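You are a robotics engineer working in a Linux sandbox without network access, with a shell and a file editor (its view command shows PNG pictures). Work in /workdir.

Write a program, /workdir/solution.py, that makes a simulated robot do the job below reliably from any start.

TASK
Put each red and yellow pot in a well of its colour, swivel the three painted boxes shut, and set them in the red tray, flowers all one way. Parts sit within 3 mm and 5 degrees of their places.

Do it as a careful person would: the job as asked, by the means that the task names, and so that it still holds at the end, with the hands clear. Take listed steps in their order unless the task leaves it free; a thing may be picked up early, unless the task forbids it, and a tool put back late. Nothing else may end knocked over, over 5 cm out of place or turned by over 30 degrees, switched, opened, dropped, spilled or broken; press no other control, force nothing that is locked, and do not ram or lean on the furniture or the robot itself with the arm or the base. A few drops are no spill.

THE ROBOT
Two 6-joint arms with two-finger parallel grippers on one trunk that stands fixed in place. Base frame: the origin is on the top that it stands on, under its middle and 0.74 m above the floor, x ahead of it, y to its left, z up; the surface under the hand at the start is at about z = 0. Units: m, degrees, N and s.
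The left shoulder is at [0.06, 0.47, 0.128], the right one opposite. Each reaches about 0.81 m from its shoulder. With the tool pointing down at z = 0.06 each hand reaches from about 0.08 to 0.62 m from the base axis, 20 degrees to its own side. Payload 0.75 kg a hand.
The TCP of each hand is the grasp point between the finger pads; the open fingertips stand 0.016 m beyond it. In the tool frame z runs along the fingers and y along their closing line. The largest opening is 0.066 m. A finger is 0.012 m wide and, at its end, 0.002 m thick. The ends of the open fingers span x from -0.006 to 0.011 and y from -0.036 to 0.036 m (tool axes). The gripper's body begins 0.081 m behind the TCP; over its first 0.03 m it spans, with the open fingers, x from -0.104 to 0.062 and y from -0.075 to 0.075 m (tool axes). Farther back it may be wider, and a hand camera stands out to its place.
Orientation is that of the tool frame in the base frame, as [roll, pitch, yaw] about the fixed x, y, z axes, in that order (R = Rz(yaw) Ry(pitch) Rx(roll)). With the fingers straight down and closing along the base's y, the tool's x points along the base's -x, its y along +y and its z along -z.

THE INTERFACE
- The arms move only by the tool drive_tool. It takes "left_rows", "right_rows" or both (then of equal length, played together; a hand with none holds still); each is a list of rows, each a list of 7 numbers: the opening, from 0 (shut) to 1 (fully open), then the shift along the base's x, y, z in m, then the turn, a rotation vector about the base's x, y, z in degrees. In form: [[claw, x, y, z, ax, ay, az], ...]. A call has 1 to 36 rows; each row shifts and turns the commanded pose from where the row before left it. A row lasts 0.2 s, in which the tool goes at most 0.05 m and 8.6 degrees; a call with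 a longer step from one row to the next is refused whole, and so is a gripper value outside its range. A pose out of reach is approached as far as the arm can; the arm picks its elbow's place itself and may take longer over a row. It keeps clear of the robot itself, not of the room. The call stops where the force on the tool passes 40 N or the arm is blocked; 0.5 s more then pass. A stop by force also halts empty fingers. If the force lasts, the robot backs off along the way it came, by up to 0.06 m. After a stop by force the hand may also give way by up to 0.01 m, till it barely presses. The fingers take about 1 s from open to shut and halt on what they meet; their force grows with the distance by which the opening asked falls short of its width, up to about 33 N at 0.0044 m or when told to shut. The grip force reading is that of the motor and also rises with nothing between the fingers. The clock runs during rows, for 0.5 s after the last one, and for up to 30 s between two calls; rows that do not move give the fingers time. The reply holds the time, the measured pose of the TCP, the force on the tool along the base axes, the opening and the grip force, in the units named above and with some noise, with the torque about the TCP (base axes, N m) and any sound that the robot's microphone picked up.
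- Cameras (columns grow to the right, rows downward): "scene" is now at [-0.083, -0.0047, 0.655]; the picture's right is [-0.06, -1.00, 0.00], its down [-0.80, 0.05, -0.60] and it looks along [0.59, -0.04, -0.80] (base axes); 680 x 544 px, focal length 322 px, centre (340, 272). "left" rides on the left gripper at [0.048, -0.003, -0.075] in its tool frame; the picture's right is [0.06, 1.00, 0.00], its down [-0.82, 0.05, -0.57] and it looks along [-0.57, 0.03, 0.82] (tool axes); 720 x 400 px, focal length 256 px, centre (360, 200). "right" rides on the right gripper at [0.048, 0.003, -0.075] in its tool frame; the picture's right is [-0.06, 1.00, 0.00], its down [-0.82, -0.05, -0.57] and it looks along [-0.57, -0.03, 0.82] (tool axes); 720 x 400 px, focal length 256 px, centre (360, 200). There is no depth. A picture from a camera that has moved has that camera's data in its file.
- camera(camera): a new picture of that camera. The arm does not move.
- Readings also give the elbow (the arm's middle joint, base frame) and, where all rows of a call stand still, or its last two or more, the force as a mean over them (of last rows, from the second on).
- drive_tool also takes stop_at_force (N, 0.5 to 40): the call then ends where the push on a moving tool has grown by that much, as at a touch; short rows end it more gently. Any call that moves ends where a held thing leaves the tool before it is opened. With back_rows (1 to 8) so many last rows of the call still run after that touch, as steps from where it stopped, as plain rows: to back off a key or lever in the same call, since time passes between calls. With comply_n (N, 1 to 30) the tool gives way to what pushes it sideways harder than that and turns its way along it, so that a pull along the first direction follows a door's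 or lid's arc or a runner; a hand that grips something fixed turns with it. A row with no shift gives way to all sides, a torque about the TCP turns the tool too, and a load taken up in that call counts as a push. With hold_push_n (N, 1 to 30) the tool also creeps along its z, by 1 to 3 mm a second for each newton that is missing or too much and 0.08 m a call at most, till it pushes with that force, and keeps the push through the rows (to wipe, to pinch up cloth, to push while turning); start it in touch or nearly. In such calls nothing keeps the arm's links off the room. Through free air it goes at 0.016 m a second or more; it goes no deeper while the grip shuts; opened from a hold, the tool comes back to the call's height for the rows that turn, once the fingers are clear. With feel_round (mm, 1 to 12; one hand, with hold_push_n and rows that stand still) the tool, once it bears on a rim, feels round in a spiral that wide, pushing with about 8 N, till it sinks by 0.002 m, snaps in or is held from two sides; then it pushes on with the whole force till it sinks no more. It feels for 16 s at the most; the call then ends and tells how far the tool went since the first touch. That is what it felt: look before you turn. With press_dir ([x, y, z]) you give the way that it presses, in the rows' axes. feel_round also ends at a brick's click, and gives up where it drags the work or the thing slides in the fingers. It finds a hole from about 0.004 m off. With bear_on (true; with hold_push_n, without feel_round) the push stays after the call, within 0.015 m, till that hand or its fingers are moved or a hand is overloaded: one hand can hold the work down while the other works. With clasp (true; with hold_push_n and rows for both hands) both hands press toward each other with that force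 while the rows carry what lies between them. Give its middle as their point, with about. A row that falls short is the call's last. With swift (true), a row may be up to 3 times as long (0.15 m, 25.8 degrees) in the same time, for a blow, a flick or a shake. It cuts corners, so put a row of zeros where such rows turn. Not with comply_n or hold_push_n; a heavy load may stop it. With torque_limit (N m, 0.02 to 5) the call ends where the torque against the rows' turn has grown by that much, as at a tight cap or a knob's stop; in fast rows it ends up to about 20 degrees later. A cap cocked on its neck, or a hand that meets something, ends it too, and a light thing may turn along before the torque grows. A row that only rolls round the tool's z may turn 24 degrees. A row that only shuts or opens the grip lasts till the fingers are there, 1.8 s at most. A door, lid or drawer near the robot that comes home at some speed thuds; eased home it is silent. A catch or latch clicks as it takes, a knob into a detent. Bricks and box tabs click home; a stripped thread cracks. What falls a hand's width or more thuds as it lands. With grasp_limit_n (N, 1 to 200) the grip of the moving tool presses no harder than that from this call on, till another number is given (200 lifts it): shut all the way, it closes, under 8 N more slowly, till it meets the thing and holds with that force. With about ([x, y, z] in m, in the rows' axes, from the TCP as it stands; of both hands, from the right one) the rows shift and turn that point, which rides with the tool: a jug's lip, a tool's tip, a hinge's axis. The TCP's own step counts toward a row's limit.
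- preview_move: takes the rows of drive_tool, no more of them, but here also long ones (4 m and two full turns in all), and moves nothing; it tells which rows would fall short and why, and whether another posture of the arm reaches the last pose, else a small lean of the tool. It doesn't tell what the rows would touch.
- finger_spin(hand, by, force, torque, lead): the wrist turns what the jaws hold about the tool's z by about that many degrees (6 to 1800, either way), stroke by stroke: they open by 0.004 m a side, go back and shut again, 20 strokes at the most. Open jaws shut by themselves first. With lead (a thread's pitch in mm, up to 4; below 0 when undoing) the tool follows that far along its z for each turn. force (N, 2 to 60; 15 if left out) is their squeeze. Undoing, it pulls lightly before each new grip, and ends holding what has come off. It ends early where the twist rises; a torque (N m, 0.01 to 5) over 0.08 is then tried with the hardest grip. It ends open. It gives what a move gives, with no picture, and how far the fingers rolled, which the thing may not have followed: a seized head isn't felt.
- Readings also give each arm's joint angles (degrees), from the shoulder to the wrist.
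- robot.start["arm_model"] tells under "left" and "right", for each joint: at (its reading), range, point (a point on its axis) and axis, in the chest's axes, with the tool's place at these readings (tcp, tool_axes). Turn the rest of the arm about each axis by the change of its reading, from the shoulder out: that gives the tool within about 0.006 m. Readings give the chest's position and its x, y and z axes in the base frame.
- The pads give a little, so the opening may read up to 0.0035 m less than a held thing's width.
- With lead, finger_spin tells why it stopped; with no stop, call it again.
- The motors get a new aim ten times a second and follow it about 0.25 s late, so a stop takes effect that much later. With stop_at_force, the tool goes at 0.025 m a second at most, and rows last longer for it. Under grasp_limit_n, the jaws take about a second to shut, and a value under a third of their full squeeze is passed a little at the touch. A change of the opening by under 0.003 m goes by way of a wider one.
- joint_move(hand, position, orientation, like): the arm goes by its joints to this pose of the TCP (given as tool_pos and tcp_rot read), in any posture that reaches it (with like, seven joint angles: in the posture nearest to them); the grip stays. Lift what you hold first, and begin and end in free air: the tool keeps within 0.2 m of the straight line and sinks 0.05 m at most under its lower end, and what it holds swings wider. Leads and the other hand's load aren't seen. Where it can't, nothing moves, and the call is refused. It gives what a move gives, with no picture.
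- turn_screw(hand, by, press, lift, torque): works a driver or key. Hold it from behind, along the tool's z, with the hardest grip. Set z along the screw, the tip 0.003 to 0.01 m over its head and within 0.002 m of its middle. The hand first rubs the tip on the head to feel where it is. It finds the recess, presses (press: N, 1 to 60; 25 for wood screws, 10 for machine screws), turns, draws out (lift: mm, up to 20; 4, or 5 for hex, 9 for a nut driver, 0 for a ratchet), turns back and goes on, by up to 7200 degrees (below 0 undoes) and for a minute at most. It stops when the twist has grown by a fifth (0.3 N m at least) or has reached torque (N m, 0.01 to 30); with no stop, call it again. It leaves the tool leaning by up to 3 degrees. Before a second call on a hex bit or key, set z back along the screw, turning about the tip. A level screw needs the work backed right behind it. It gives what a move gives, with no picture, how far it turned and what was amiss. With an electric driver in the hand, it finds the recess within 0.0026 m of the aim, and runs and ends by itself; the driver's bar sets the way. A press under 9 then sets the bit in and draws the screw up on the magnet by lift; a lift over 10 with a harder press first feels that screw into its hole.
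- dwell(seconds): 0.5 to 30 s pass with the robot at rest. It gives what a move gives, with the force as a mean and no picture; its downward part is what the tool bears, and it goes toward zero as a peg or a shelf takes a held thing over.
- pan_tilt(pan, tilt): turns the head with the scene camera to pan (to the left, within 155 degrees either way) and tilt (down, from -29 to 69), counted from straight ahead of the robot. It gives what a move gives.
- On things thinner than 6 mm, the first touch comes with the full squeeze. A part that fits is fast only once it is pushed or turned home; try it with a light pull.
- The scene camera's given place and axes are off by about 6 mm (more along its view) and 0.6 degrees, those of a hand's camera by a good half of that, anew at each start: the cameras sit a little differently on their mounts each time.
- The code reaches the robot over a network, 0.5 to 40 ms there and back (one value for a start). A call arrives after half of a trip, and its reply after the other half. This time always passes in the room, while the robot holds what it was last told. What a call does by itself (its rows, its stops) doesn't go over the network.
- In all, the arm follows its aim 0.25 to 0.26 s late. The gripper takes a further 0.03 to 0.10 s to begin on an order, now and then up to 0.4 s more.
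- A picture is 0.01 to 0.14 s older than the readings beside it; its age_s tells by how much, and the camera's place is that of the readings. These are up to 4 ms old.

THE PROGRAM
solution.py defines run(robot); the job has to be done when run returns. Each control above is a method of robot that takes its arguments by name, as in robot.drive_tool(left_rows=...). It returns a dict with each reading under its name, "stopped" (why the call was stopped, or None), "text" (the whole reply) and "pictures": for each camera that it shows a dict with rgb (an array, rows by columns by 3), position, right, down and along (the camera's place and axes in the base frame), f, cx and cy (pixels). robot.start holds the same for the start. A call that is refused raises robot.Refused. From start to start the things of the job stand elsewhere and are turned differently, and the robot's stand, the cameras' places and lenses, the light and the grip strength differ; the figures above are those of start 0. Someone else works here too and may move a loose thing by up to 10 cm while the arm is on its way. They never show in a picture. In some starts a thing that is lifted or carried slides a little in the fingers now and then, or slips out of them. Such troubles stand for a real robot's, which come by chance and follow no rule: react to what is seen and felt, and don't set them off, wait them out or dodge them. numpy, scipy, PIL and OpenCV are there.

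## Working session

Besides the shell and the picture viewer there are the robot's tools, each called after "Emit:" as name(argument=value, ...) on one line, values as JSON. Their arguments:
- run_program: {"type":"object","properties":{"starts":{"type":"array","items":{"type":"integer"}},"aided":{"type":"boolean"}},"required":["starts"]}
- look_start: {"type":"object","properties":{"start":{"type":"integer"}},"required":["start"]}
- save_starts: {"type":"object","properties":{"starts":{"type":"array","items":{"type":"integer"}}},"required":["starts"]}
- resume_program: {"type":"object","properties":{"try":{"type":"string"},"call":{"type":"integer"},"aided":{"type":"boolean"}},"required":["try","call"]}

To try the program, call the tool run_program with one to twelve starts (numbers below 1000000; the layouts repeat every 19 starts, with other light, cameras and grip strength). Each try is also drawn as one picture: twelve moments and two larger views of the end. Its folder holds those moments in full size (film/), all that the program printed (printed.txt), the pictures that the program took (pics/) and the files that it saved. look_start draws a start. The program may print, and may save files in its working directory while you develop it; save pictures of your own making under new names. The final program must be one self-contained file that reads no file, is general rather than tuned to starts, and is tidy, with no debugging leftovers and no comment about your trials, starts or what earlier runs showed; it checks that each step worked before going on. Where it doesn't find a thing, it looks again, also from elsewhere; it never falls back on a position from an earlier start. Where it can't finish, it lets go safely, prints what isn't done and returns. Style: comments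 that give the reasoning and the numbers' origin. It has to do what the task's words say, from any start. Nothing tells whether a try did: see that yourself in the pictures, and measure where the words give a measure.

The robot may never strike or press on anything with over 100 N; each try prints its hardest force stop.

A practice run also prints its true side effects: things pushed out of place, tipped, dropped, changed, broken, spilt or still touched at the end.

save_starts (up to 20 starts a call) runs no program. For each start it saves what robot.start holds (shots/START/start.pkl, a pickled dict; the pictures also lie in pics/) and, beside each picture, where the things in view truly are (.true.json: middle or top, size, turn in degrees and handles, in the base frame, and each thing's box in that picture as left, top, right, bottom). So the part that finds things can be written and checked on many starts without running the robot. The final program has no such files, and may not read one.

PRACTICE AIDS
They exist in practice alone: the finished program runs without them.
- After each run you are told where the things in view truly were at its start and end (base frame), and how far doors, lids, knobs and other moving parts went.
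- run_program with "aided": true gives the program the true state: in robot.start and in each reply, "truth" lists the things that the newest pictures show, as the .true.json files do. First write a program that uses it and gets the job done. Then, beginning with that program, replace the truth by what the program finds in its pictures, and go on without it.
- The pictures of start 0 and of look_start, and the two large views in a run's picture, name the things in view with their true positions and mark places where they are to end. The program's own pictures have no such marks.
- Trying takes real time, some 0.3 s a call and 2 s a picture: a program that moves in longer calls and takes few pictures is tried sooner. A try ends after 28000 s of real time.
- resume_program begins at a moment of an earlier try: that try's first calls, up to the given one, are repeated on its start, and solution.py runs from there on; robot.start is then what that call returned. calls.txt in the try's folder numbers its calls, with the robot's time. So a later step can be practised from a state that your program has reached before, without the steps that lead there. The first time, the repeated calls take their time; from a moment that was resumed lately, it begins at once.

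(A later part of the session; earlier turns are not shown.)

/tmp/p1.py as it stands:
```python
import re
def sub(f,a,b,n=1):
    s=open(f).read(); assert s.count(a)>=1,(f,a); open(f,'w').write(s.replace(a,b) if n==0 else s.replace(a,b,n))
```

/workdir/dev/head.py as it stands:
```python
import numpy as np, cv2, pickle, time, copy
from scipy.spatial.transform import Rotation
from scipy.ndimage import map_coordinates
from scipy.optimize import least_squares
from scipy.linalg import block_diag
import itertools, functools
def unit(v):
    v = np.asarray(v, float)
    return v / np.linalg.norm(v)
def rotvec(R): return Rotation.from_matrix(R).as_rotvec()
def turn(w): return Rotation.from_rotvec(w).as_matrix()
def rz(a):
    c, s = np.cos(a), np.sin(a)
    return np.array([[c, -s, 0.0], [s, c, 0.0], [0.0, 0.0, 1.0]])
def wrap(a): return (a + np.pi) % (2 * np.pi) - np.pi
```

```bash
cd /workdir/dev; ls -la; wc -l *.py; cat build.sh; ls /workdir/runs; ls /tmp/p1.py
```

```text
total 240
drwxr-xr-x 2 agent agent  4096 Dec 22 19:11 .
drwxr-xr-x 9 agent agent  4096 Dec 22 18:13 ..
-rw-r--r-- 1 agent agent 15268 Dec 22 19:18 arm.py
-rwxr-xr-x 1 agent agent   372 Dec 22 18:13 build.sh
-rw-r--r-- 1 agent agent   554 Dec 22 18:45 c.py
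-rw-r--r-- 1 agent agent  1031 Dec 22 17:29 col.py
-rw-r--r-- 1 agent agent  3865 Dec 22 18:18 debug.py
-rw-r--r-- 1 agent agent  2351 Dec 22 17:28 exp_base.py
-rw-r--r-- 1 agent agent  1548 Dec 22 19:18 exp_flip.py
-rw-r--r-- 1 agent agent  1373 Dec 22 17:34 fric.py
-rw-r--r-- 1 agent agent  3658 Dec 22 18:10 hand.py
-rw-r--r-- 1 agent agent   588 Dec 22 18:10 head.py
-rw-r--r-- 1 agent agent  7471 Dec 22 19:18 job.py
-rw-r--r-- 1 agent agent  1991 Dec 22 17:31 kin.py
-rw-r--r-- 1 agent agent  1165 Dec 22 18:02 lab.py
-rw-r--r-- 1 agent agent   473 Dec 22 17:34 labshow.py
-rw-r--r-- 1 agent agent   582 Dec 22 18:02 lib.py
-rw-r--r-- 1 agent agent   485 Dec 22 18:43 m.py
-rw-r--r-- 1 agent agent 14954 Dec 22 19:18 plan.py
-rw-r--r-- 1 agent agent  2588 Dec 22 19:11 shapes.py
-rw-r--r-- 1 agent agent  6556 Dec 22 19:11 survey.py
-rw-r--r-- 1 agent agent  1872 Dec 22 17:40 t_cal.py
-rw-r--r-- 1 agent agent   265 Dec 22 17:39 t_cal0.py
-rw-r--r-- 1 agent agent  3471 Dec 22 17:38 t_dims.py
-rw-r--r-- 1 agent agent  3992 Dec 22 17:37 t_fit.py
-rw-r--r-- 1 agent agent  1196 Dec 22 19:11 t_hand.py
-rw-r--r-- 1 agent agent   738 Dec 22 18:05 t_lab.py
-rw-r--r-- 1 agent agent   796 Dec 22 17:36 t_mount.py
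-rw-r--r-- 1 agent agent  2262 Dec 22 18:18 t_plan.py
-rw-r--r-- 1 agent agent  1338 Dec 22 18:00 t_pot.py
-rw-r--r-- 1 agent agent  1069 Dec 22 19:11 t_state.py
-rw-r--r-- 1 agent agent  1823 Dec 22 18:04 t_sur.py
-rw-r--r-- 1 agent agent  1971 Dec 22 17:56 t_sys.py
-rw-r--r-- 1 agent agent   251 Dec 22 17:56 t_sys2.py
-rw-r--r-- 1 agent agent   834 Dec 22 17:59 t_x.py
-rw-r--r-- 1 agent agent  8687 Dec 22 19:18 table.py
-rw-r--r-- 1 agent agent  5541 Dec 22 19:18 things.py
-rw-r--r-- 1 agent agent  2383 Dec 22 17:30 tips.py
-rw-r--r-- 1 agent agent 14350 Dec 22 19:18 view.py
-rw-r--r-- 1 agent agent 20604 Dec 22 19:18 work.py
   280 arm.py
     9 c.py
    17 col.py
    41 debug.py
    46 exp_base.py
    23 exp_flip.py
    25 fric.py
    66 hand.py
    15 head.py
   165 job.py
    43 kin.py
    24 lab.py
    10 labshow.py
    10 lib.py
    10 m.py
   247 plan.py
    58 shapes.py
   130 survey.py
    26 t_cal.py
     5 t_cal0.py
    50 t_dims.py
    67 t_fit.py
    18 t_hand.py
    10 t_lab.py
    13 t_mount.py
    36 t_plan.py
    21 t_pot.py
    17 t_state.py
    30 t_sur.py
    31 t_sys.py
     5 t_sys2.py
    12 t_x.py
   145 table.py
   140 things.py
    46 tips.py
   273 view.py
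   385 work.py
  2549 total
#!/bin/bash
cd /workdir/dev
P="kin lab shapes view hand things survey arm table plan work job"
if [ "$1" = final ]; then ( cat top.py; for p in $P; do echo; echo; cat $p.py; done ) | grep -v '# DEV$' > ../solution.py
else ( cat head.py debug.py; for p in $P; do echo; echo; cat $p.py; done ) > ../solution.py; fi
python3 -m py_compile ../solution.py; wc -l ../solution.py
002_start0
003_start0
004_start0
005_start16
005_start3
005_start8
006_start9
007_start9
008_start2
008_start7
009_start2
009_start7
010_start0
010_start2
010_start4
010_start5
011_start2
011_start7
012_start2
012_start7
/tmp/p1.py
```

```bash
cd /workdir/dev; cat head.py debug.py kin.py lab.py shapes.py
```

```text
import numpy as np, cv2, pickle, time, copy
from scipy.spatial.transform import Rotation
from scipy.ndimage import map_coordinates
from scipy.optimize import least_squares
from scipy.linalg import block_diag
import itertools, functools
def unit(v):
    v = np.asarray(v, float)
    return v / np.linalg.norm(v)
def rotvec(R): return Rotation.from_matrix(R).as_rotvec()
def turn(w): return Rotation.from_rotvec(w).as_matrix()
def rz(a):
    c, s = np.cos(a), np.sin(a)
    return np.array([[c, -s, 0.0], [s, c, 0.0], [0.0, 0.0, 1.0]])
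def wrap(a): return (a + np.pi) % (2 * np.pi) - np.pi
import os
np.set_printoptions(precision=1, suppress=True, linewidth=200)
DEV = dict(n=0, t=0.0, f=None, im=None, cpu=time.process_time())
def log(*a):
    if DEV['f'] is None: DEV['f'] = open('log.txt', 'w')
    print('%5.0f' % DEV['t'], *a, file=DEV['f'], flush=True)
def dev_start(robot):
    os.makedirs('d', exist_ok=True)
    for name in ('drive_tool', 'dwell'):
        def wrapped(f=getattr(robot, name), **k):
            r = f(**k); DEV['t'] = r['t']; return r
        try: setattr(robot, name, wrapped)
        except Exception as e: print(e)
def dev_picture(arm, view, picture):
    DEV['n'] += 1; DEV['im'] = np.ascontiguousarray(picture['rgb'][..., ::-1]).copy(); DEV['name'] = 'd/%03d' % DEV['n']
    cv2.imwrite(DEV['name'] + '.jpg', DEV['im'])
    pickle.dump(dict(png=cv2.imencode('.png', picture['rgb'])[1], pic={k: v for k, v in picture.items() if k != 'rgb'}, place=view.place, axes=view.axes, side=arm.side, q=arm.q, error=arm.error, doubt=arm.doubt, opening=arm.opening, mount=arm.mount, optics=arm.optics,
                     hold=arm.hold if arm.load else None, load=arm.load and (arm.load.name, arm.load.lid)), open(DEV['name'] + '.pkl', 'wb'))
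def dev_fit(name, view, edges, pose, fit, x):
    log('  fit #%d' % DEV['n'], name, 'share %.2f n %d' % (fit.share, fit.found), x)
    R, t, lid = pose(fit.x)
    for kind, pts, w, ol in edges(view, R, t, lid):
        for u in view.pixel((swivel(pts, lid) if ol else pts) @ R.T + t):
            if np.abs(u).max() < 2000 and view.labels(u) != HIDDEN: cv2.circle(DEV['im'], tuple(int(v) for v in np.rint(u * 16)), 14, (255, 0, 255) if 'hold' in name else (255, 128, 0), -1, cv2.LINE_AA, 4)
    cv2.putText(DEV['im'], '#%d t%.0f' % (DEV['n'], DEV['t']), (125, 14), 0, 0.5, (255, 255, 255)); cv2.imwrite(DEV['name'] + '.jpg', DEV['im'])
def dev_survey(view, table, picture):
    DEV['n'] += 1; im = np.ascontiguousarray(picture['rgb'][..., ::-1]).copy()
    for z, c in ((0, (255, 0, 255)),):
        u = np.rint(view.project(CELLS[table.clear[z] == 0])).astype(int); u = u[(u[:, 0] >= 0) & (u[:, 0] < im.shape[1]) & (u[:, 1] >= 0) & (u[:, 1] < im.shape[0])]; im[u[:, 1], u[:, 0], 1] = 0
    for t in table.things() + table.doubtful:
        for s in t.solids():
            p = view.project(t.world(s)); cv2.polylines(im, [np.rint(p[hull(p)]).astype('i4')], True, (0, 0, 0) if t in table.doubtful else (255, 255, 0), 1)
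    cv2.putText(im, '#%d t%.0f' % (DEV['n'], DEV['t']), (125, 180), 0, 0.5, (255, 0, 0)); cv2.imwrite('d/%03d.jpg' % DEV['n'], im)
    pickle.dump(dict(png=cv2.imencode('.png', picture['rgb'])[1], pic={k: v for k, v in picture.items() if k != 'rgb'}, side='scene',
        boxes=[(b.at, b.yaw, b.lid, dict(b.filled), b.shut, b.seated) for b in table.boxes]), open('d/%03d.pkl' % DEV['n'], 'wb'))
    log('SURVEY #%d cpu %.0f' % (DEV['n'], time.process_time() - DEV['cpu']), ' '.join('%s(%.0f,%.0f%s|%.2f %.2f)' % (t.name[0], *t.at[:2] * 1000, '' if t.round else ',%.0f' % np.degrees(t.yaw) + (',l%.0f%s%s%s%s' % (np.degrees(t.lid), 'R' * int(t.filled[RED]), 'Y' * int(t.filled[YELLOW]), 'S' * int(t.shut), 'T' * int(t.seated)) if t.name == 'box' else ''), getattr(t, 'rating', 0), getattr(t, 'share', 0)) for t in table.things()))
def describe(step):
    m = step[1]
    if isinstance(m, Move): return '%s %s %s (%.0f,%.0f)->(%.0f,%.0f) merit %.2f grip x%.0f z%.0f yaw %.0f lean %.0f open %.0f' % (step[0].__name__, m.arm.side, m.thing.name, *m.thing.at[:2] * 1000, *m.target.at[:2] * 1000, m.merit, m.grip.point[0] * 1000, m.grip.point[2] * 1000, np.degrees(m.grip.yaw), np.degrees(m.grip.lean), m.grip.opening * 1000)
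    return step[0].__name__ + ' ' + ' '.join(getattr(a, 'side', None) or (str(a.at[:2] * 1000) if hasattr(a, 'at') else str(np.round(a, 2)) if isinstance(a, (float, np.ndarray)) else '') for a in step[1:])
def dev_step(step): log('STEP', describe(step))
class Chain:
    """Kinematics of one arm, from the joint axes that the robot reports."""

    def __init__(self, model, chest):
        real = [0, 1, 3, 4, 5, 6]                       # the third of the seven joints is a dummy
        self.at = np.radians(np.array(model["at"])[real])
        self.range = np.radians(np.array(model["range"])[real])
        self.points = np.array(model["point"])[real] + chest
        self.axes = np.array([unit(model["axis"][i]) for i in real])
        self.tcp = np.array(model["tcp"]) + chest
        self.tool = Rotation.from_matrix(np.array(model["tool_axes"]).T).as_matrix()
        self.shoulder = self.points[1]

    def links(self, q):
        """Tool position and rotation, and every joint's point and axis, at joint angles q."""
        turns = Rotation.from_rotvec(self.axes * (q - self.at)[:, None]).as_matrix()
        R, t, points, axes = np.eye(3), np.zeros(3), [], []
        for turn, point, axis in zip(turns, self.points, self.axes):
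            points.append(R @ point + t)
            axes.append(R @ axis)
            t = t + R @ (point - turn @ point)
            R = R @ turn
        return R @ self.tcp + t, R @ self.tool, np.array(points), np.array(axes)

    def forward(self, q):
        return self.links(q)[:2]

    def jacobian(self, q):
        p, _, points, axes = self.links(q)
        return np.vstack([np.cross(axes, p - points).T, axes.T])

    def inverse(self, p, R, q):
        """Joint angles nearest to q for this tool pose (damped Newton steps), or None."""
        q = np.array(q, float)
        for _ in range(40):
            at, turned, points, axes = self.links(q)
            miss = np.r_[p - at, rotvec(R @ turned.T)]
            if np.abs(miss).max() < 2e-6:
                return q
            J = np.vstack([np.cross(axes, at - points).T, axes.T])
            step = np.linalg.solve(J.T @ J + 1e-6 * np.eye(6), J.T @ miss)
            q += step * min(1.0, 0.5 / np.abs(step).max())
        return None
OTHER, TABLE, WOOD, RED, YELLOW, DARK, WHITE, HIDDEN = range(8)
COLOUR_NAME = {RED: "red", YELLOW: "yellow"}


def classify(rgb):
    """Colour class of every pixel. The green table is the white balance and the exposure meter."""
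    soft = cv2.GaussianBlur(rgb, (0, 0), 0.6) + 6.0
    u, v = np.log(soft[..., 0] / soft[..., 1]), np.log(soft[..., 2] / soft[..., 1])
    green = (u < -0.02) & (u > -0.35) & (v < -0.08) & (v > -0.42) & (soft[..., 1] > 50)
    if green.mean() > 0.02:
        u0, v0, level = np.median(u[green]), np.median(v[green]), np.median(soft[..., 1][green])
    else:
        u0, v0, level = -0.14, -0.22, 110.0
    u, v, light = u - u0, v - v0, soft.max(2) / level
    label = np.full(u.shape, OTHER, np.uint8)
    label[(u > 0.11) & (v < 0.06) & (light > 0.45)] = WOOD
    label[(u > 0.05) & (v >= 0.06) & (light > 1.1)] = WHITE
    label[(u > 0.05) & (v >= 0.02) & (light < 0.7)] = DARK
    label[light < 0.22] = DARK
    label[(np.abs(u + 0.01) <= 0.11) & (np.abs(v) < 0.11) & (light >= 0.22)] = TABLE
    label[(u > 0.2) & (v < -0.42)] = YELLOW
    label[(u > 0.72) & (v > -0.55 + 0.0 * u)] = RED
    label[u > 1.0] = RED
    return label
# Dimensions of the parts in metres, measured in close pictures. A box's x runs from its yellow
# well to its red one; the lid opens counter-clockwise about the pivot, and its flower ends up at +x.
BOX_HALF = np.array([0.0494, 0.0239])
BOX_TOP, LID_TOP = 0.0263, 0.0327
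PIVOT = np.array([-0.0451, -0.0194, 0.0])
LID_OPEN = np.radians(130.0)
FLOWER = np.array([0.024, 0.0, LID_TOP])
WELL_X = {RED: 0.0229, YELLOW: -0.0229}
WELL_R, RING_R, WELL_FLOOR = 0.0198, 0.0221, 0.0025
POT_R, POT_H, MOUTH_R, RIM_R = 0.0165, 0.017, 0.0098, 0.013
TRAY_HALF = np.array([0.066, 0.108])               # x along the pockets, y across them
TRAY_TOP, POCKET_FLOOR = 0.016, 0.004
POCKET_HALF = np.array([0.0507, 0.0253])
POCKET_Y = (-0.068, 0.0, 0.068)
STRIPE_X, STRIPE_HALF = 0.0591, np.array([0.0012, 0.100])


def ring(radius, z, count, x=0.0):
    a = np.arange(count) * 2 * np.pi / count
    return np.c_[x + radius * np.cos(a), radius * np.sin(a), np.full(count, z)]


def rectangle(half, z, centre=(0.0, 0.0), corner=0.0):
    """Counter-clockwise corner points; rounded corners get three points each."""
    points = []
    for k, sign in enumerate([(1, 1), (-1, 1), (-1, -1), (1, -1)]):
        for a in (np.pi / 2 * (k + np.array([0.0, 0.5, 1.0])) if corner else [0.0]):
            points.append(centre + sign * (half - corner) + corner * np.array([np.cos(a), np.sin(a)]))
    return np.c_[points, np.full(len(points), z)]


def prism(half, low, high, corner=0.0):
    return np.vstack([rectangle(half, low, corner=corner), rectangle(half, high, corner=corner)])


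def along(polygon, spacing):
    """Points spread along a closed polygon, and the polygon's direction at each."""
    points, directions = [], []
    for a, b in zip(polygon, np.roll(polygon, -1, 0)):
        count = int(round(np.linalg.norm(b - a) / spacing))
        if count:
            points.append(a + (b - a) * ((np.arange(count) + 0.5) / count)[:, None])
            directions.append(np.tile(unit(b - a), (count, 1)))
    if not points:
        return np.zeros((0, 3)), np.zeros((0, 3))
    return np.vstack(points), np.vstack(directions)


def swivel(points, lid):
    """Points of the shut lid, carried round the pivot to the opening angle."""
    return (points - PIVOT) @ rz(lid).T + PIVOT


BODY = prism(BOX_HALF, 0.0, BOX_TOP)
LID = prism(BOX_HALF + 0.0003, BOX_TOP + 0.0003, LID_TOP, corner=0.004)
TRAY = prism(TRAY_HALF, 0.0, TRAY_TOP)
POT = np.vstack([ring(r, z, 40) for r, z in
                 [(0.012, 0.0), (0.015, 0.003), (0.0163, 0.006), (POT_R, 0.0085), (0.0163, 0.011), (0.015, 0.0145), (RIM_R, POT_H)]])
```

```bash
cd /workdir/dev; cat view.py hand.py things.py
```

```text
class View:
    """A picture, its colour classes, and the camera's place and axes (rows: right, down, along)."""

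    def __init__(self, picture, place=None, axes=None):
        self.rgb = picture["rgb"].astype(np.float32)
        self.label = classify(self.rgb)
        self.f, self.centre = picture["f"], np.array([picture["cx"] - 0.5, picture["cy"] - 0.5])
        self.place = np.array(picture["position"], float) if place is None else place
        if axes is None:
            axes = Rotation.from_matrix([picture["right"], picture["down"], picture["along"]]).as_matrix()
        self.axes = axes

    def fringe(self):
        """How far from a thing's edge the colours are pure again: about two pixels, and the search's own coarseness."""
        return 0.0035 + 2.4 * self.place[2] / self.f

    def redness(self, points):
        at = self.project(points).astype(np.float32)[None]
        colour = cv2.remap(self.rgb, at[..., 0], at[..., 1], cv2.INTER_LINEAR)[0] + 6.0
        seen = self.labels(at[0]) != HIDDEN
        return np.log(colour[seen, 0] / colour[seen, 1]).mean() if seen.mean() > 0.5 else np.nan

    def pixel(self, seen):
        """Pixels of points given in the camera's frame."""
        return self.centre + self.f * seen[..., :2] / np.maximum(seen[..., 2:], 0.005)

    def project(self, points):
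        return self.pixel((points - self.place) @ self.axes.T)

    def lift(self, pixels, z):
        """Where the rays through these pixels meet the level z."""
        rays = np.c_[(np.atleast_2d(pixels) - self.centre) / self.f, np.ones(len(np.atleast_2d(pixels)))] @ self.axes
        return self.place + rays * ((z - self.place[2]) / np.minimum(rays[:, 2], -1e-3))[:, None]

    def labels(self, pixels):
        rows, cols = self.label.shape
        u, v = np.rint(pixels[..., 0]).astype(int), np.rint(pixels[..., 1]).astype(int)
        inside = (u >= 0) & (u < cols) & (v >= 0) & (v < rows)
        return np.where(inside, self.label[np.clip(v, 0, rows - 1), np.clip(u, 0, cols - 1)], HIDDEN)

    def hide(self, polygon, margin=0):
        mask = np.zeros(self.label.shape, np.uint8)
        corners = np.rint(np.clip(polygon, -5000, 5000)).astype(np.int32)
        cv2.fillPoly(mask, [corners], 1)
        if margin:
            cv2.polylines(mask, [corners], True, 1, 2 * margin + 1)
        self.label[mask > 0] = HIDDEN


def hull(pixels):
    """Indices of the outline of a convex body, counter-clockwise as the picture shows it."""
    return cv2.convexHull(pixels.astype(np.float32), clockwise=True, returnPoints=False).ravel()


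def within(polygon, pixels, margin=0.0):
    """Which pixels lie in a convex outline (as hull orders it), widened by the margin."""
    side = np.roll(polygon, -1, 0) - polygon
    outward = np.c_[-side[:, 1], side[:, 0]] / (np.linalg.norm(side, axis=1)[:, None] + 1e-9)
    return (pixels @ outward.T - (polygon * outward).sum(1) < margin).all(1)


def among(labels, classes):
    table = np.zeros(8, bool)
    table[list(classes)] = True
    return table[labels]


# Kinds of edges: (classes just inside, classes just outside, colour weights of which the inside has more).
PALE = (WOOD, WHITE)
VISIBLE = (OTHER, TABLE, WOOD, RED, YELLOW, DARK, WHITE)
EDGES = {
    "wood": (PALE, (TABLE, RED, DARK, OTHER), None),
    "tray": ((RED,), (TABLE, DARK, OTHER), None),
    "pocket": ((RED, DARK), (RED,), (-1.0, 0.0, 0.0)),
    "stripe": (VISIBLE, (RED,), (0.0, 1.0, 0.0)),
    ("ring", RED): (PALE + (RED,), PALE + (YELLOW,), (1.0, -1.0, 0.0)),
    ("ring", YELLOW): (PALE + (YELLOW,), PALE + (RED,), (0.0, 1.0, -1.0)),
    ("well", RED): (VISIBLE, PALE + (RED,), (-1.0, 1.0, 0.0)),
    ("well", YELLOW): (VISIBLE, PALE + (YELLOW,), (0.0, -1.0, 1.0)),
    ("pot", RED): ((RED,), (TABLE, DARK, OTHER) + PALE, None),
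    ("pot", YELLOW): ((YELLOW,), (TABLE, DARK, OTHER, RED) + PALE, None),
    ("lip", RED): ((RED,) + PALE, VISIBLE, (1.0, 0.0, 0.0)),
    ("lip", YELLOW): ((YELLOW,) + PALE, VISIBLE, (1.0, 1.0, 0.0)),
    ("mouth", RED): ((RED, DARK, OTHER), (RED,) + PALE, (-1.0, 0.0, 0.0)),
    ("mouth", YELLOW): ((YELLOW, DARK, OTHER, RED), (YELLOW,) + PALE, (-1.0, -1.0, 0.0)),
}


def find_edges(view, pixels, normals, kind, reach):
    """Offsets (px, along the normals) of the nearest fitting edges; NaN where there is none."""
    inner, outer, weights = EDGES[kind]
    s = np.arange(-reach - 2.5, reach + 2.51, 0.5)
    at = pixels[:, None] + normals[:, None] * s[:, None]
    colour = cv2.remap(view.rgb, at[..., 0].astype(np.float32), at[..., 1].astype(np.float32), cv2.INTER_LINEAR)
    label = view.labels(at)
    step = colour[:, 3:-7] - colour[:, 7:-3]            # across two pixels
    strength = np.linalg.norm(step, axis=2) if weights is None else step @ np.array(weights)
    gap = 5 if weights is None else 2                   # mixed colours reach 2.5 px; painted lines are thinner than that
    count = len(s) - 10
    valid = among(label[:, 5 - gap:5 - gap + count], inner) & among(label[:, 5 + gap:5 + gap + count], outer)
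    peak = np.zeros_like(valid)
    peak[:, 1:-1] = (strength[:, 1:-1] >= strength[:, :-2]) & (strength[:, 1:-1] > strength[:, 2:])
    merit = np.where(valid & peak & (strength > 10), np.sqrt(np.abs(strength)) * np.exp(-(s[5:-5] / reach) ** 2), 0.0)
    k = np.clip(merit.argmax(1), 1, count - 2)
    i = np.arange(len(k))
    a, b, c = strength[i, k - 1], strength[i, k], strength[i, k + 1]
    offset = s[5:-5][k] + 0.25 * (a - c) / np.minimum(a - 2 * b + c, -1e-6)
    return np.where(merit[i, k] > 0, offset, np.nan)


def outline(view, solid, seen, spacing):
    order = hull(view.pixel(seen))
    return along(solid[order], spacing), view.pixel(seen[order])


def box_edges(view, R, t, lid, sunk=0.0):
    """Groups of (kind, points, directions, on the lid) that the camera can see of a box, sunk so deep in a pocket."""
    def pixels(points, on_lid=False):
        return view.pixel((swivel(points, lid) if on_lid else points) @ R.T + t)

    block = prism(BOX_HALF, sunk, BOX_TOP)
    (points, ways), body = outline(view, block, block @ R.T + t, 0.003)
    (lid_points, lid_ways), cover = outline(view, LID, swivel(LID, lid) @ R.T + t, 0.003)
    keep = ~within(cover, pixels(points), 0.0 if lid < 0.1 else 2.0)
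    groups = [("wood", points[keep], ways[keep], False)]
    keep = ~within(body, pixels(lid_points, True), 0.0 if lid < 0.1 else 2.0)
    groups.append(("wood", lid_points[keep], lid_ways[keep], True))
    for colour, x in WELL_X.items():
        for name, radius in (("ring", RING_R), ("well", WELL_R)):
            points, ways = along(ring(radius, BOX_TOP, 36, x), 0.0035)
            keep = ~within(cover, pixels(points), 3.0)
            groups.append(((name, colour), points[keep], ways[keep], False))
    return groups


def tray_edges(view, R, t):
    groups = [("tray", *outline(view, TRAY, TRAY @ R.T + t, 0.004)[0], False)]
    groups += [("pocket", *along(rectangle(POCKET_HALF, TRAY_TOP, (0.0, y)), 0.006), False) for y in POCKET_Y]
    groups += [("stripe", *along(rectangle(STRIPE_HALF, TRAY_TOP, (x, 0.0)), 0.008), False) for x in (-STRIPE_X, STRIPE_X)]
    return groups


def pot_edges(view, R, t, pot):
    """In a well only the rim shows; elsewhere the outline does, and the mouth if it faces the camera."""
    lips = [((name, pot.colour), *along(pot.posed(ring(radius, POT_H, 24)), radius / 3.8), False)
            for name, radius in (("mouth", MOUTH_R), ("lip", RIM_R))]
    if pot.in_well:
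        return lips
    foot, mouth = pot.posed(np.array([[0.0, 0.0, 0.0], [0.0, 0.0, POT_H]])) @ R.T + t
    body = pot.posed(POT)
    belly = ("pot", pot.colour), *outline(view, body, body @ R.T + t, 0.0025)[0], False
    return [belly, lips[0]] if unit(foot - mouth) @ unit(mouth) > 0.3 else [belly]


class Fit:
    """Slides a shape's edges onto the picture's. pose(x) gives the shape's (R, t, lid) in the camera's frame;
    x is sought round the guess, with the spread as its covariance. share is the part of the edges that fit."""

    def __init__(self, view, edges, pose, guess, spread, reaches):
        self.x, self.found, self.share, self.merit = np.array(guess, float), 0, 0.0, -np.inf
        self.covariance, self.sigma = spread, np.sqrt(np.diag(spread))
        prior = np.linalg.inv(spread)
        for reach in reaches:
            if not self.match(view, edges, pose, reach):
                return
            for _ in range(2):
                miss = self.miss(view, pose, self.x)
                J = np.array([self.miss(view, pose, self.x + 1e-5 * e) - miss for e in np.eye(len(guess))]).T / 1e-5
                # Cauchy weights shed wrong edges. Neighbouring edge points err together, by about
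                # 0.4 px, so every 5 count as one.
                weight = 1 / (1 + (miss / (0.3 * reach)) ** 2) / (5 * 0.4 ** 2)
                self.covariance = np.linalg.inv(J.T @ (J * weight[:, None]) + prior)
                self.x -= self.covariance @ (J.T @ (weight * miss) + prior @ (self.x - guess))
        self.found = int((np.abs(self.miss(view, pose, self.x)) < 1.0).sum())
        self.share, self.merit = self.found / self.sought, self.found - 0.5 * (self.sought - self.found)
        self.sigma, self.pose = np.sqrt(np.diag(self.covariance)), pose(self.x)

    def match(self, view, edges, pose, reach):
        R, t, lid = pose(self.x)
        rows, self.sought = [], 0
        for kind, points, ways, on_lid in edges(view, R, t, lid):
            if not len(points):
                continue
            a, b = (view.pixel((swivel(p, lid) if on_lid else p) @ R.T + t) for p in (points, points + 1e-4 * ways))
            way = (b - a) / (np.linalg.norm(b - a, axis=1)[:, None] + 1e-12)
            normals = np.c_[-way[:, 1], way[:, 0]]
            open_ = (view.labels(a + 3 * normals) != HIDDEN) & (view.labels(a - 3 * normals) != HIDDEN)
            offset = find_edges(view, a, normals, kind, reach)
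            good = open_ & np.isfinite(offset)
            self.sought += int(open_.sum())
            rows.append(np.c_[points, np.full(len(a), on_lid), a + normals * offset[:, None], normals][good])
        self.rows = np.vstack(rows) if rows else np.zeros((0, 8))
        return len(self.rows) >= 8

    def miss(self, view, pose, x):
        R, t, lid = pose(x)
        points = np.where(self.rows[:, 3:4] > 0, swivel(self.rows[:, :3], lid), self.rows[:, :3])
        return ((view.pixel(points @ R.T + t) - self.rows[:, 4:6]) * self.rows[:, 6:8]).sum(1)


def reward(**values):
    names = dict(other=OTHER, table=TABLE, wood=WOOD, red=RED, yellow=YELLOW, dark=DARK, white=WHITE)
    table = np.zeros(8, np.float32)
    for name, value in values.items():
        table[names[name]] = value
    return table


def surround(half, top, gap, spacing):
    """Pairs of points beside a block, at its foot and its top: from any side one of a pair is in view."""
    points = along(rectangle(half + gap, 0.0), spacing)[0]
    return np.stack([points, points + [0, 0, top]], 1)


def box_probes(lid, gap):
    """Groups of (points, reward of each colour class there, weight) by which a box is recognised."""
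    def clear(points, lid_too):
        flat = points.reshape(len(points), -1)[:, :3]
        local = swivel(flat, -lid) if lid_too else flat
        return (np.abs(local[:, :2]) > BOX_HALF + 0.6 * gap).any(1)

    wood = reward(wood=1, white=0.6, yellow=0.3, table=-1, red=-0.5)
    beside = reward(wood=-1, white=-0.3, table=1, red=0.6, yellow=0.3, other=0.3, dark=0.2)
    rim = along(rectangle(BOX_HALF - 0.003, BOX_TOP), 0.012)[0]
    cover = np.vstack([along(rectangle(BOX_HALF - 0.003, LID_TOP), 0.012)[0], ring(0.012, LID_TOP, 6, -0.02)])
    around, around_lid = surround(BOX_HALF, BOX_TOP, gap, 0.014), surround(BOX_HALF, LID_TOP, gap, 0.014)
    around_lid[:, 0, 2] = BOX_TOP if lid > 0.5 else 0.0
    around_lid = swivel(around_lid, lid)
    outside = np.vstack([around[clear(around, True)], around_lid[clear(around_lid, False)]])
    groups = [(np.vstack([rim, swivel(cover, lid)])[:, None], wood, 1.0), (outside, beside, 1.0),
              (swivel(ring(0.0065, 0.0, 8) + FLOWER, lid)[:, None], reward(red=1, wood=0.2, white=0.1, table=-1), 0.25)]
    for colour, x in WELL_X.items():
        well = np.vstack([ring(0.012, BOX_TOP, 8, x), ring(0.004, BOX_TOP, 3, x)])
        if lid > 1.9 or (lid > 0.9 and colour == RED):
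            paint = dict(red=1, yellow=-1) if colour == RED else dict(red=-1, yellow=1)
            groups.append((well[:, None], reward(wood=0.5, other=0.3, white=0.3, table=-1, **paint), 0.25))
    return groups


def tray_probes(gap):
    return [(along(rectangle(TRAY_HALF - 0.003, TRAY_TOP), 0.012)[0][:, None], reward(red=1, wood=0.2, dark=0.2, table=-1), 1.0),
            (surround(TRAY_HALF, TRAY_TOP, gap, 0.012), reward(red=-1, table=1, wood=0.5, other=0.5, dark=0.2), 1.0)]


def pot_probes(colour):
    name, other = ("red", "yellow") if colour == RED else ("yellow", "red")
    inside = np.vstack([ring(0.013, POT_H / 2, 14), ring(0.006, POT_H / 2, 6)])
    outside = np.stack([ring(0.0205, 0.002, 20), ring(0.0205, POT_H - 0.002, 20)], 1)
    return [(inside[:, None], reward(table=-1, white=-0.3, **{name: 1, other: -1}), 1.0),
            (outside, reward(table=1, wood=0.4, other=0.5, dark=0.3, **{name: -1, other: 0.5}), 1.0)]


def rate(view, probes, spots, yaw):
    """How well the picture shows the probed shape at each of the spots (n, 3): 1 at best, 0 if unseen."""
    total = np.zeros(len(spots))
    middles = (spots - view.place) @ view.axes.T
    for points, table, weight in probes:
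        offsets = points @ (view.axes @ rz(yaw)).T
        total += weight * table[view.labels(view.pixel(middles[:, None, None] + offsets))].max(2).mean(1)
    return total / sum(weight for _, _, weight in probes)


def search(view, probes, spots, yaws):
    """For every spot the best rating and the yaw that gives it."""
    ratings = np.array([rate(view, probes, spots, yaw) for yaw in yaws])
    return ratings.max(0), np.asarray(yaws)[ratings.argmax(0)]


def grid(centre, radius, spacing, z=0.0):
    steps = np.arange(-int(radius / spacing), int(radius / spacing) + 1) * spacing
    offsets = np.stack(np.meshgrid(steps, steps), -1).reshape(-1, 2)
    offsets = offsets[np.linalg.norm(offsets, axis=1) <= radius + 1e-9]
    return np.c_[offsets + centre[:2], np.full(len(offsets), z)]
# The fingers in the tool's frame, measured in the hand cameras' pictures: their ends, and how
# their edges run per metre of height above the end.
TIP_Z, TIP_NEAR, TIP_FAR, TIP_THICK = 0.016, 0.0088, -0.0017, 0.002
TIP = np.array([(TIP_NEAR + TIP_FAR) / 2, 0.0, TIP_Z])      # midway between the fingertips
OUTER_EDGE, INNER_EDGE = np.array([0.21, 0.42, -1.0]), np.array([-0.365, 0.10, -1.0])


def finger_outline(opening, side):
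    """One finger's contour as its camera sees it, from the knuckle round the tip and back."""
    near, far = np.array([TIP_NEAR, opening / 2, TIP_Z]), np.array([TIP_FAR, opening / 2, TIP_Z])
    knuckle = near + [0, 0.0005, 0] + 0.054 * OUTER_EDGE
    points = [knuckle + [0, 0.08, 0], knuckle, near + [0, 0.0005, 0], near, far, far + 0.085 * INNER_EDGE,
              far + 0.085 * INNER_EDGE + [0, 0.2, 0]]
    return np.array(points) * [1, side, 1]


def locate_mount(view, place, axes, opening):
    """The hand camera's true place in the tool's frame, from the open fingertips in its picture."""
    light = cv2.GaussianBlur(view.rgb.max(2), (0, 0), 0.7)
    points, normals = [], []
    for side in (-1, 1):
        _, knuckle, outer, near, far, root, _ = finger_outline(opening, side)
        for a, b in ((outer + 0.25 * (knuckle - outer), outer), (near, far), (far, far + 0.15 * (root - far))):
            line = a + (b - a) * np.linspace(0.1, 0.9, 12)[:, None]
            way = unit(np.diff(view.pixel((np.array([a, b]) - place) @ axes.T), axis=0)[0])
            points.append(line)
            normals.append(np.tile(side * np.array([-way[1], way[0]]), (12, 1)))
    points, normals = np.vstack(points), np.vstack(normals)

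    def contrast(shifts, gap):
        at = view.pixel((points - place - shifts[:, None]) @ axes.T)
        outside, inside = (map_coordinates(light, (at + s * gap * normals)[..., ::-1].transpose(2, 0, 1), order=1)
                           for s in (1, -1))
        return np.tanh(np.log((outside + 5) / (inside + 5)) / 1.5).mean(1)

    best = np.zeros(3)
    for radius, gap in ((0.012, 3.0), (0.002, 1.2), (0.0004, 0.8)):     # the mount is off by a few millimetres
        steps = np.linspace(-radius, radius, 17)
        shifts = best + np.stack(np.meshgrid(steps, steps, steps), -1).reshape(-1, 3)
        ratings = contrast(shifts, gap)
        best = shifts[ratings.argmax()]
    return place + best, ratings.max()


@functools.lru_cache(maxsize=64)
def finger_points(millimetres):
    points = []
    for h in (0.0, 0.006, 0.012, 0.02, 0.03, 0.045, 0.06, 0.08):
        near, far = TIP_NEAR - TIP[0] + OUTER_EDGE[0] * h, TIP_FAR - TIP[0] + INNER_EDGE[0] * h
        inner = millimetres / 2000
        outer = inner + TIP_THICK + min(OUTER_EDGE[1] * h, 0.024)       # the flare ends at the knuckle
        points += [(x, side * y, -h) for side in (-1, 1)
                   for x, y in ((near, outer), (0.0, outer), (far, outer), (near, inner), (far, inner))]
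    return np.array(points)


# The gripper's body within the spans that the task gives, split up as the other hand's camera shows
# it: the rail, the camera, the bracket opposite the camera, and the wrist.
HAND_BODY = np.vstack([along(rectangle(np.array(half), -h, (x, 0.0)), 0.028)[0] for half, h, x in [
    ((0.035, 0.078), 0.095, 0.0), ((0.035, 0.078), 0.125, 0.0), ((0.018, 0.025), 0.082, 0.044),
    ((0.04, 0.04), 0.097, -0.068), ((0.05, 0.045), 0.135, -0.09), ((0.045, 0.045), 0.19, 0.0), ((0.045, 0.045), 0.25, 0.0)]])


def hand_points(opening):
    """Points on the outside of a hand, from its fingertips in the tool's axes."""
    return np.vstack([finger_points(int(round(opening * 1000))), HAND_BODY])
class Thing:
    """A part of the job: the middle of its foot, its turn about the vertical and, for a box, its lid's angle."""
    round, on_tray = False, False

    def __init__(self, at, yaw=0.0, lid=0.0):
        self.at, self.yaw, self.lid = np.array(at, float), yaw, lid

    def world(self, points):
        return points @ rz(self.yaw).T + self.at

    def local(self, points):
        return (points - self.at) @ rz(self.yaw)

    def moved(self, at, yaw=None, lid=None):
        other = copy.copy(self)
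        Thing.__init__(other, at, self.yaw if yaw is None else yaw, self.lid if lid is None else lid)
        return other

    def following(self, before, after):
        """This thing as it would stand if it went along with another, from before to after."""
        return self.moved(after.world(before.local(self.at)), self.yaw + after.yaw - before.yaw)

    def apart(self, other):
        return np.linalg.norm(self.at[:2] - other.at[:2])

    def facing(self, view):
        return self

    def guises(self):
        """Other ways in which it may stand at this place."""
        return []

    def hide_in(self, view, margin):
        for solid in self.solids():
            seen = (self.world(solid) - view.place) @ view.axes.T
            if seen[:, 2].min() > 0.02:
                pixels = view.pixel(seen)
                view.hide(pixels[hull(pixels)], margin)


class Box(Thing):
    name, width, least_share = "box", 2 * BOX_HALF[1], 0.5

    def __init__(self, at, yaw=0.0, lid=0.0):
        super().__init__(at, yaw, lid)
        self.filled = {RED: False, YELLOW: False}       # these three are set only by a close look
        self.checked = True                             # false while it is unknown what its wells hold
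        self.shut = False
        self.seated = False
        self.confirmed = False                          # seen seated since a hand was last among the pockets
        self.pocket = None                              # the pocket that it is in or over
        self.on_tray = False

    def probes(self, gap):
        return box_probes(self.lid, gap)

    def edges(self, view, R, t, lid):
        return box_edges(view, R, t, lid, 0.0 if self.pocket is None else TRAY_TOP - POCKET_FLOOR)

    def solids(self):
        return [BODY, swivel(LID, self.lid)]

    def skin(self):
        """Points round its underside."""
        return np.vstack([along(rectangle(BOX_HALF, 0.0), 0.016)[0], rectangle(BOX_HALF, 0.0),
                          swivel(np.vstack([along(rectangle(BOX_HALF, BOX_TOP), 0.016)[0], rectangle(BOX_HALF, BOX_TOP)]), self.lid)])

    def blocks(self):
        """What the hands must keep clear of: (middle, yaw, half sizes, rounding, top)."""
        return [(self.at, self.yaw, BOX_HALF, 0.0, self.at[2] + BOX_TOP),
                (self.world(swivel(np.zeros(3), self.lid)), self.yaw + self.lid, BOX_HALF, 0.0, self.at[2] + LID_TOP)]

    def facing(self, view):
        """A shut box has the same outline both ways round; the flower tells which is right."""
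        petals = ring(0.008, 0.0, 16) + FLOWER
        if self.lid < 0.15 and view.redness(self.world(petals * [-1, 1, 1])) > view.redness(self.world(petals)) + 0.05:
            return self.moved(self.at, wrap(self.yaw + np.pi))
        return self

    def well(self, colour, z):
        return self.world(np.array([WELL_X[colour], 0.0, z]))


class Tray(Thing):
    name, least_share = "tray", 0.45

    def probes(self, gap):
        return tray_probes(gap)

    def edges(self, view, R, t, lid):
        return tray_edges(view, R, t)

    def solids(self):
        return [TRAY]

    def blocks(self):
        return [(self.at, self.yaw, TRAY_HALF, 0.0, TRAY_TOP)]

    def walls(self):
        """Its rim and dividers, for a hand that reaches into a pocket."""
        end, side = (TRAY_HALF[0] - POCKET_HALF[0]) / 2, (POCKET_Y[2] - 2 * POCKET_HALF[1]) / 2
        walls = [((s * (TRAY_HALF[0] - end), 0.0), (end, TRAY_HALF[1])) for s in (-1, 1)]
        walls += [((0.0, s * POCKET_Y[2] / 2), (TRAY_HALF[0], side)) for s in (-3, -1, 1, 3)]
        return [(self.world(np.r_[middle, 0.0]), self.yaw, np.array(half), 0.0, TRAY_TOP) for middle, half in walls]

    def pocket(self, index):
        return self.world(np.array([0.0, POCKET_Y[index], POCKET_FLOOR]))


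class Pot(Thing):
    """A pot that has been dropped may lie on its side (one quarter turn from upright, its mouth toward its yaw)
    or stand on its head (two)."""
    round, width, least_share = True, 2 * POT_R, 0.6

    def __init__(self, at, colour, quarters=0, yaw=0.0, in_well=False):
        super().__init__(at, yaw)
        self.colour, self.quarters, self.in_well, self.name = colour, quarters, in_well, COLOUR_NAME[colour] + " pot"
        self.middle = np.array([0.0, 0.0, POT_R if quarters == 1 else POT_H / 2])

    def posed(self, points):
        return (points - [0.0, 0.0, POT_H / 2]) @ turn([0.0, self.quarters * np.pi / 2, 0.0]).T + self.middle

    def guises(self):
        return [Pot(self.at, self.colour, quarters) for quarters in (0, 2)] + [
            Pot(self.at, self.colour, 1, yaw) for yaw in np.radians(np.arange(0, 360, 22.5))]

    def probes(self, gap):
        return pot_probes(self.colour)

    def edges(self, view, R, t, lid):
        return pot_edges(view, R, t, self)

    def solids(self):
        return [self.posed(POT)]

    def skin(self):
        return ring(POT_R, 0.0, 10)

    def blocks(self):
        return [(self.at, 0.0, np.zeros(2), POT_R, self.at[2] + 2 * self.middle[2])]
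```

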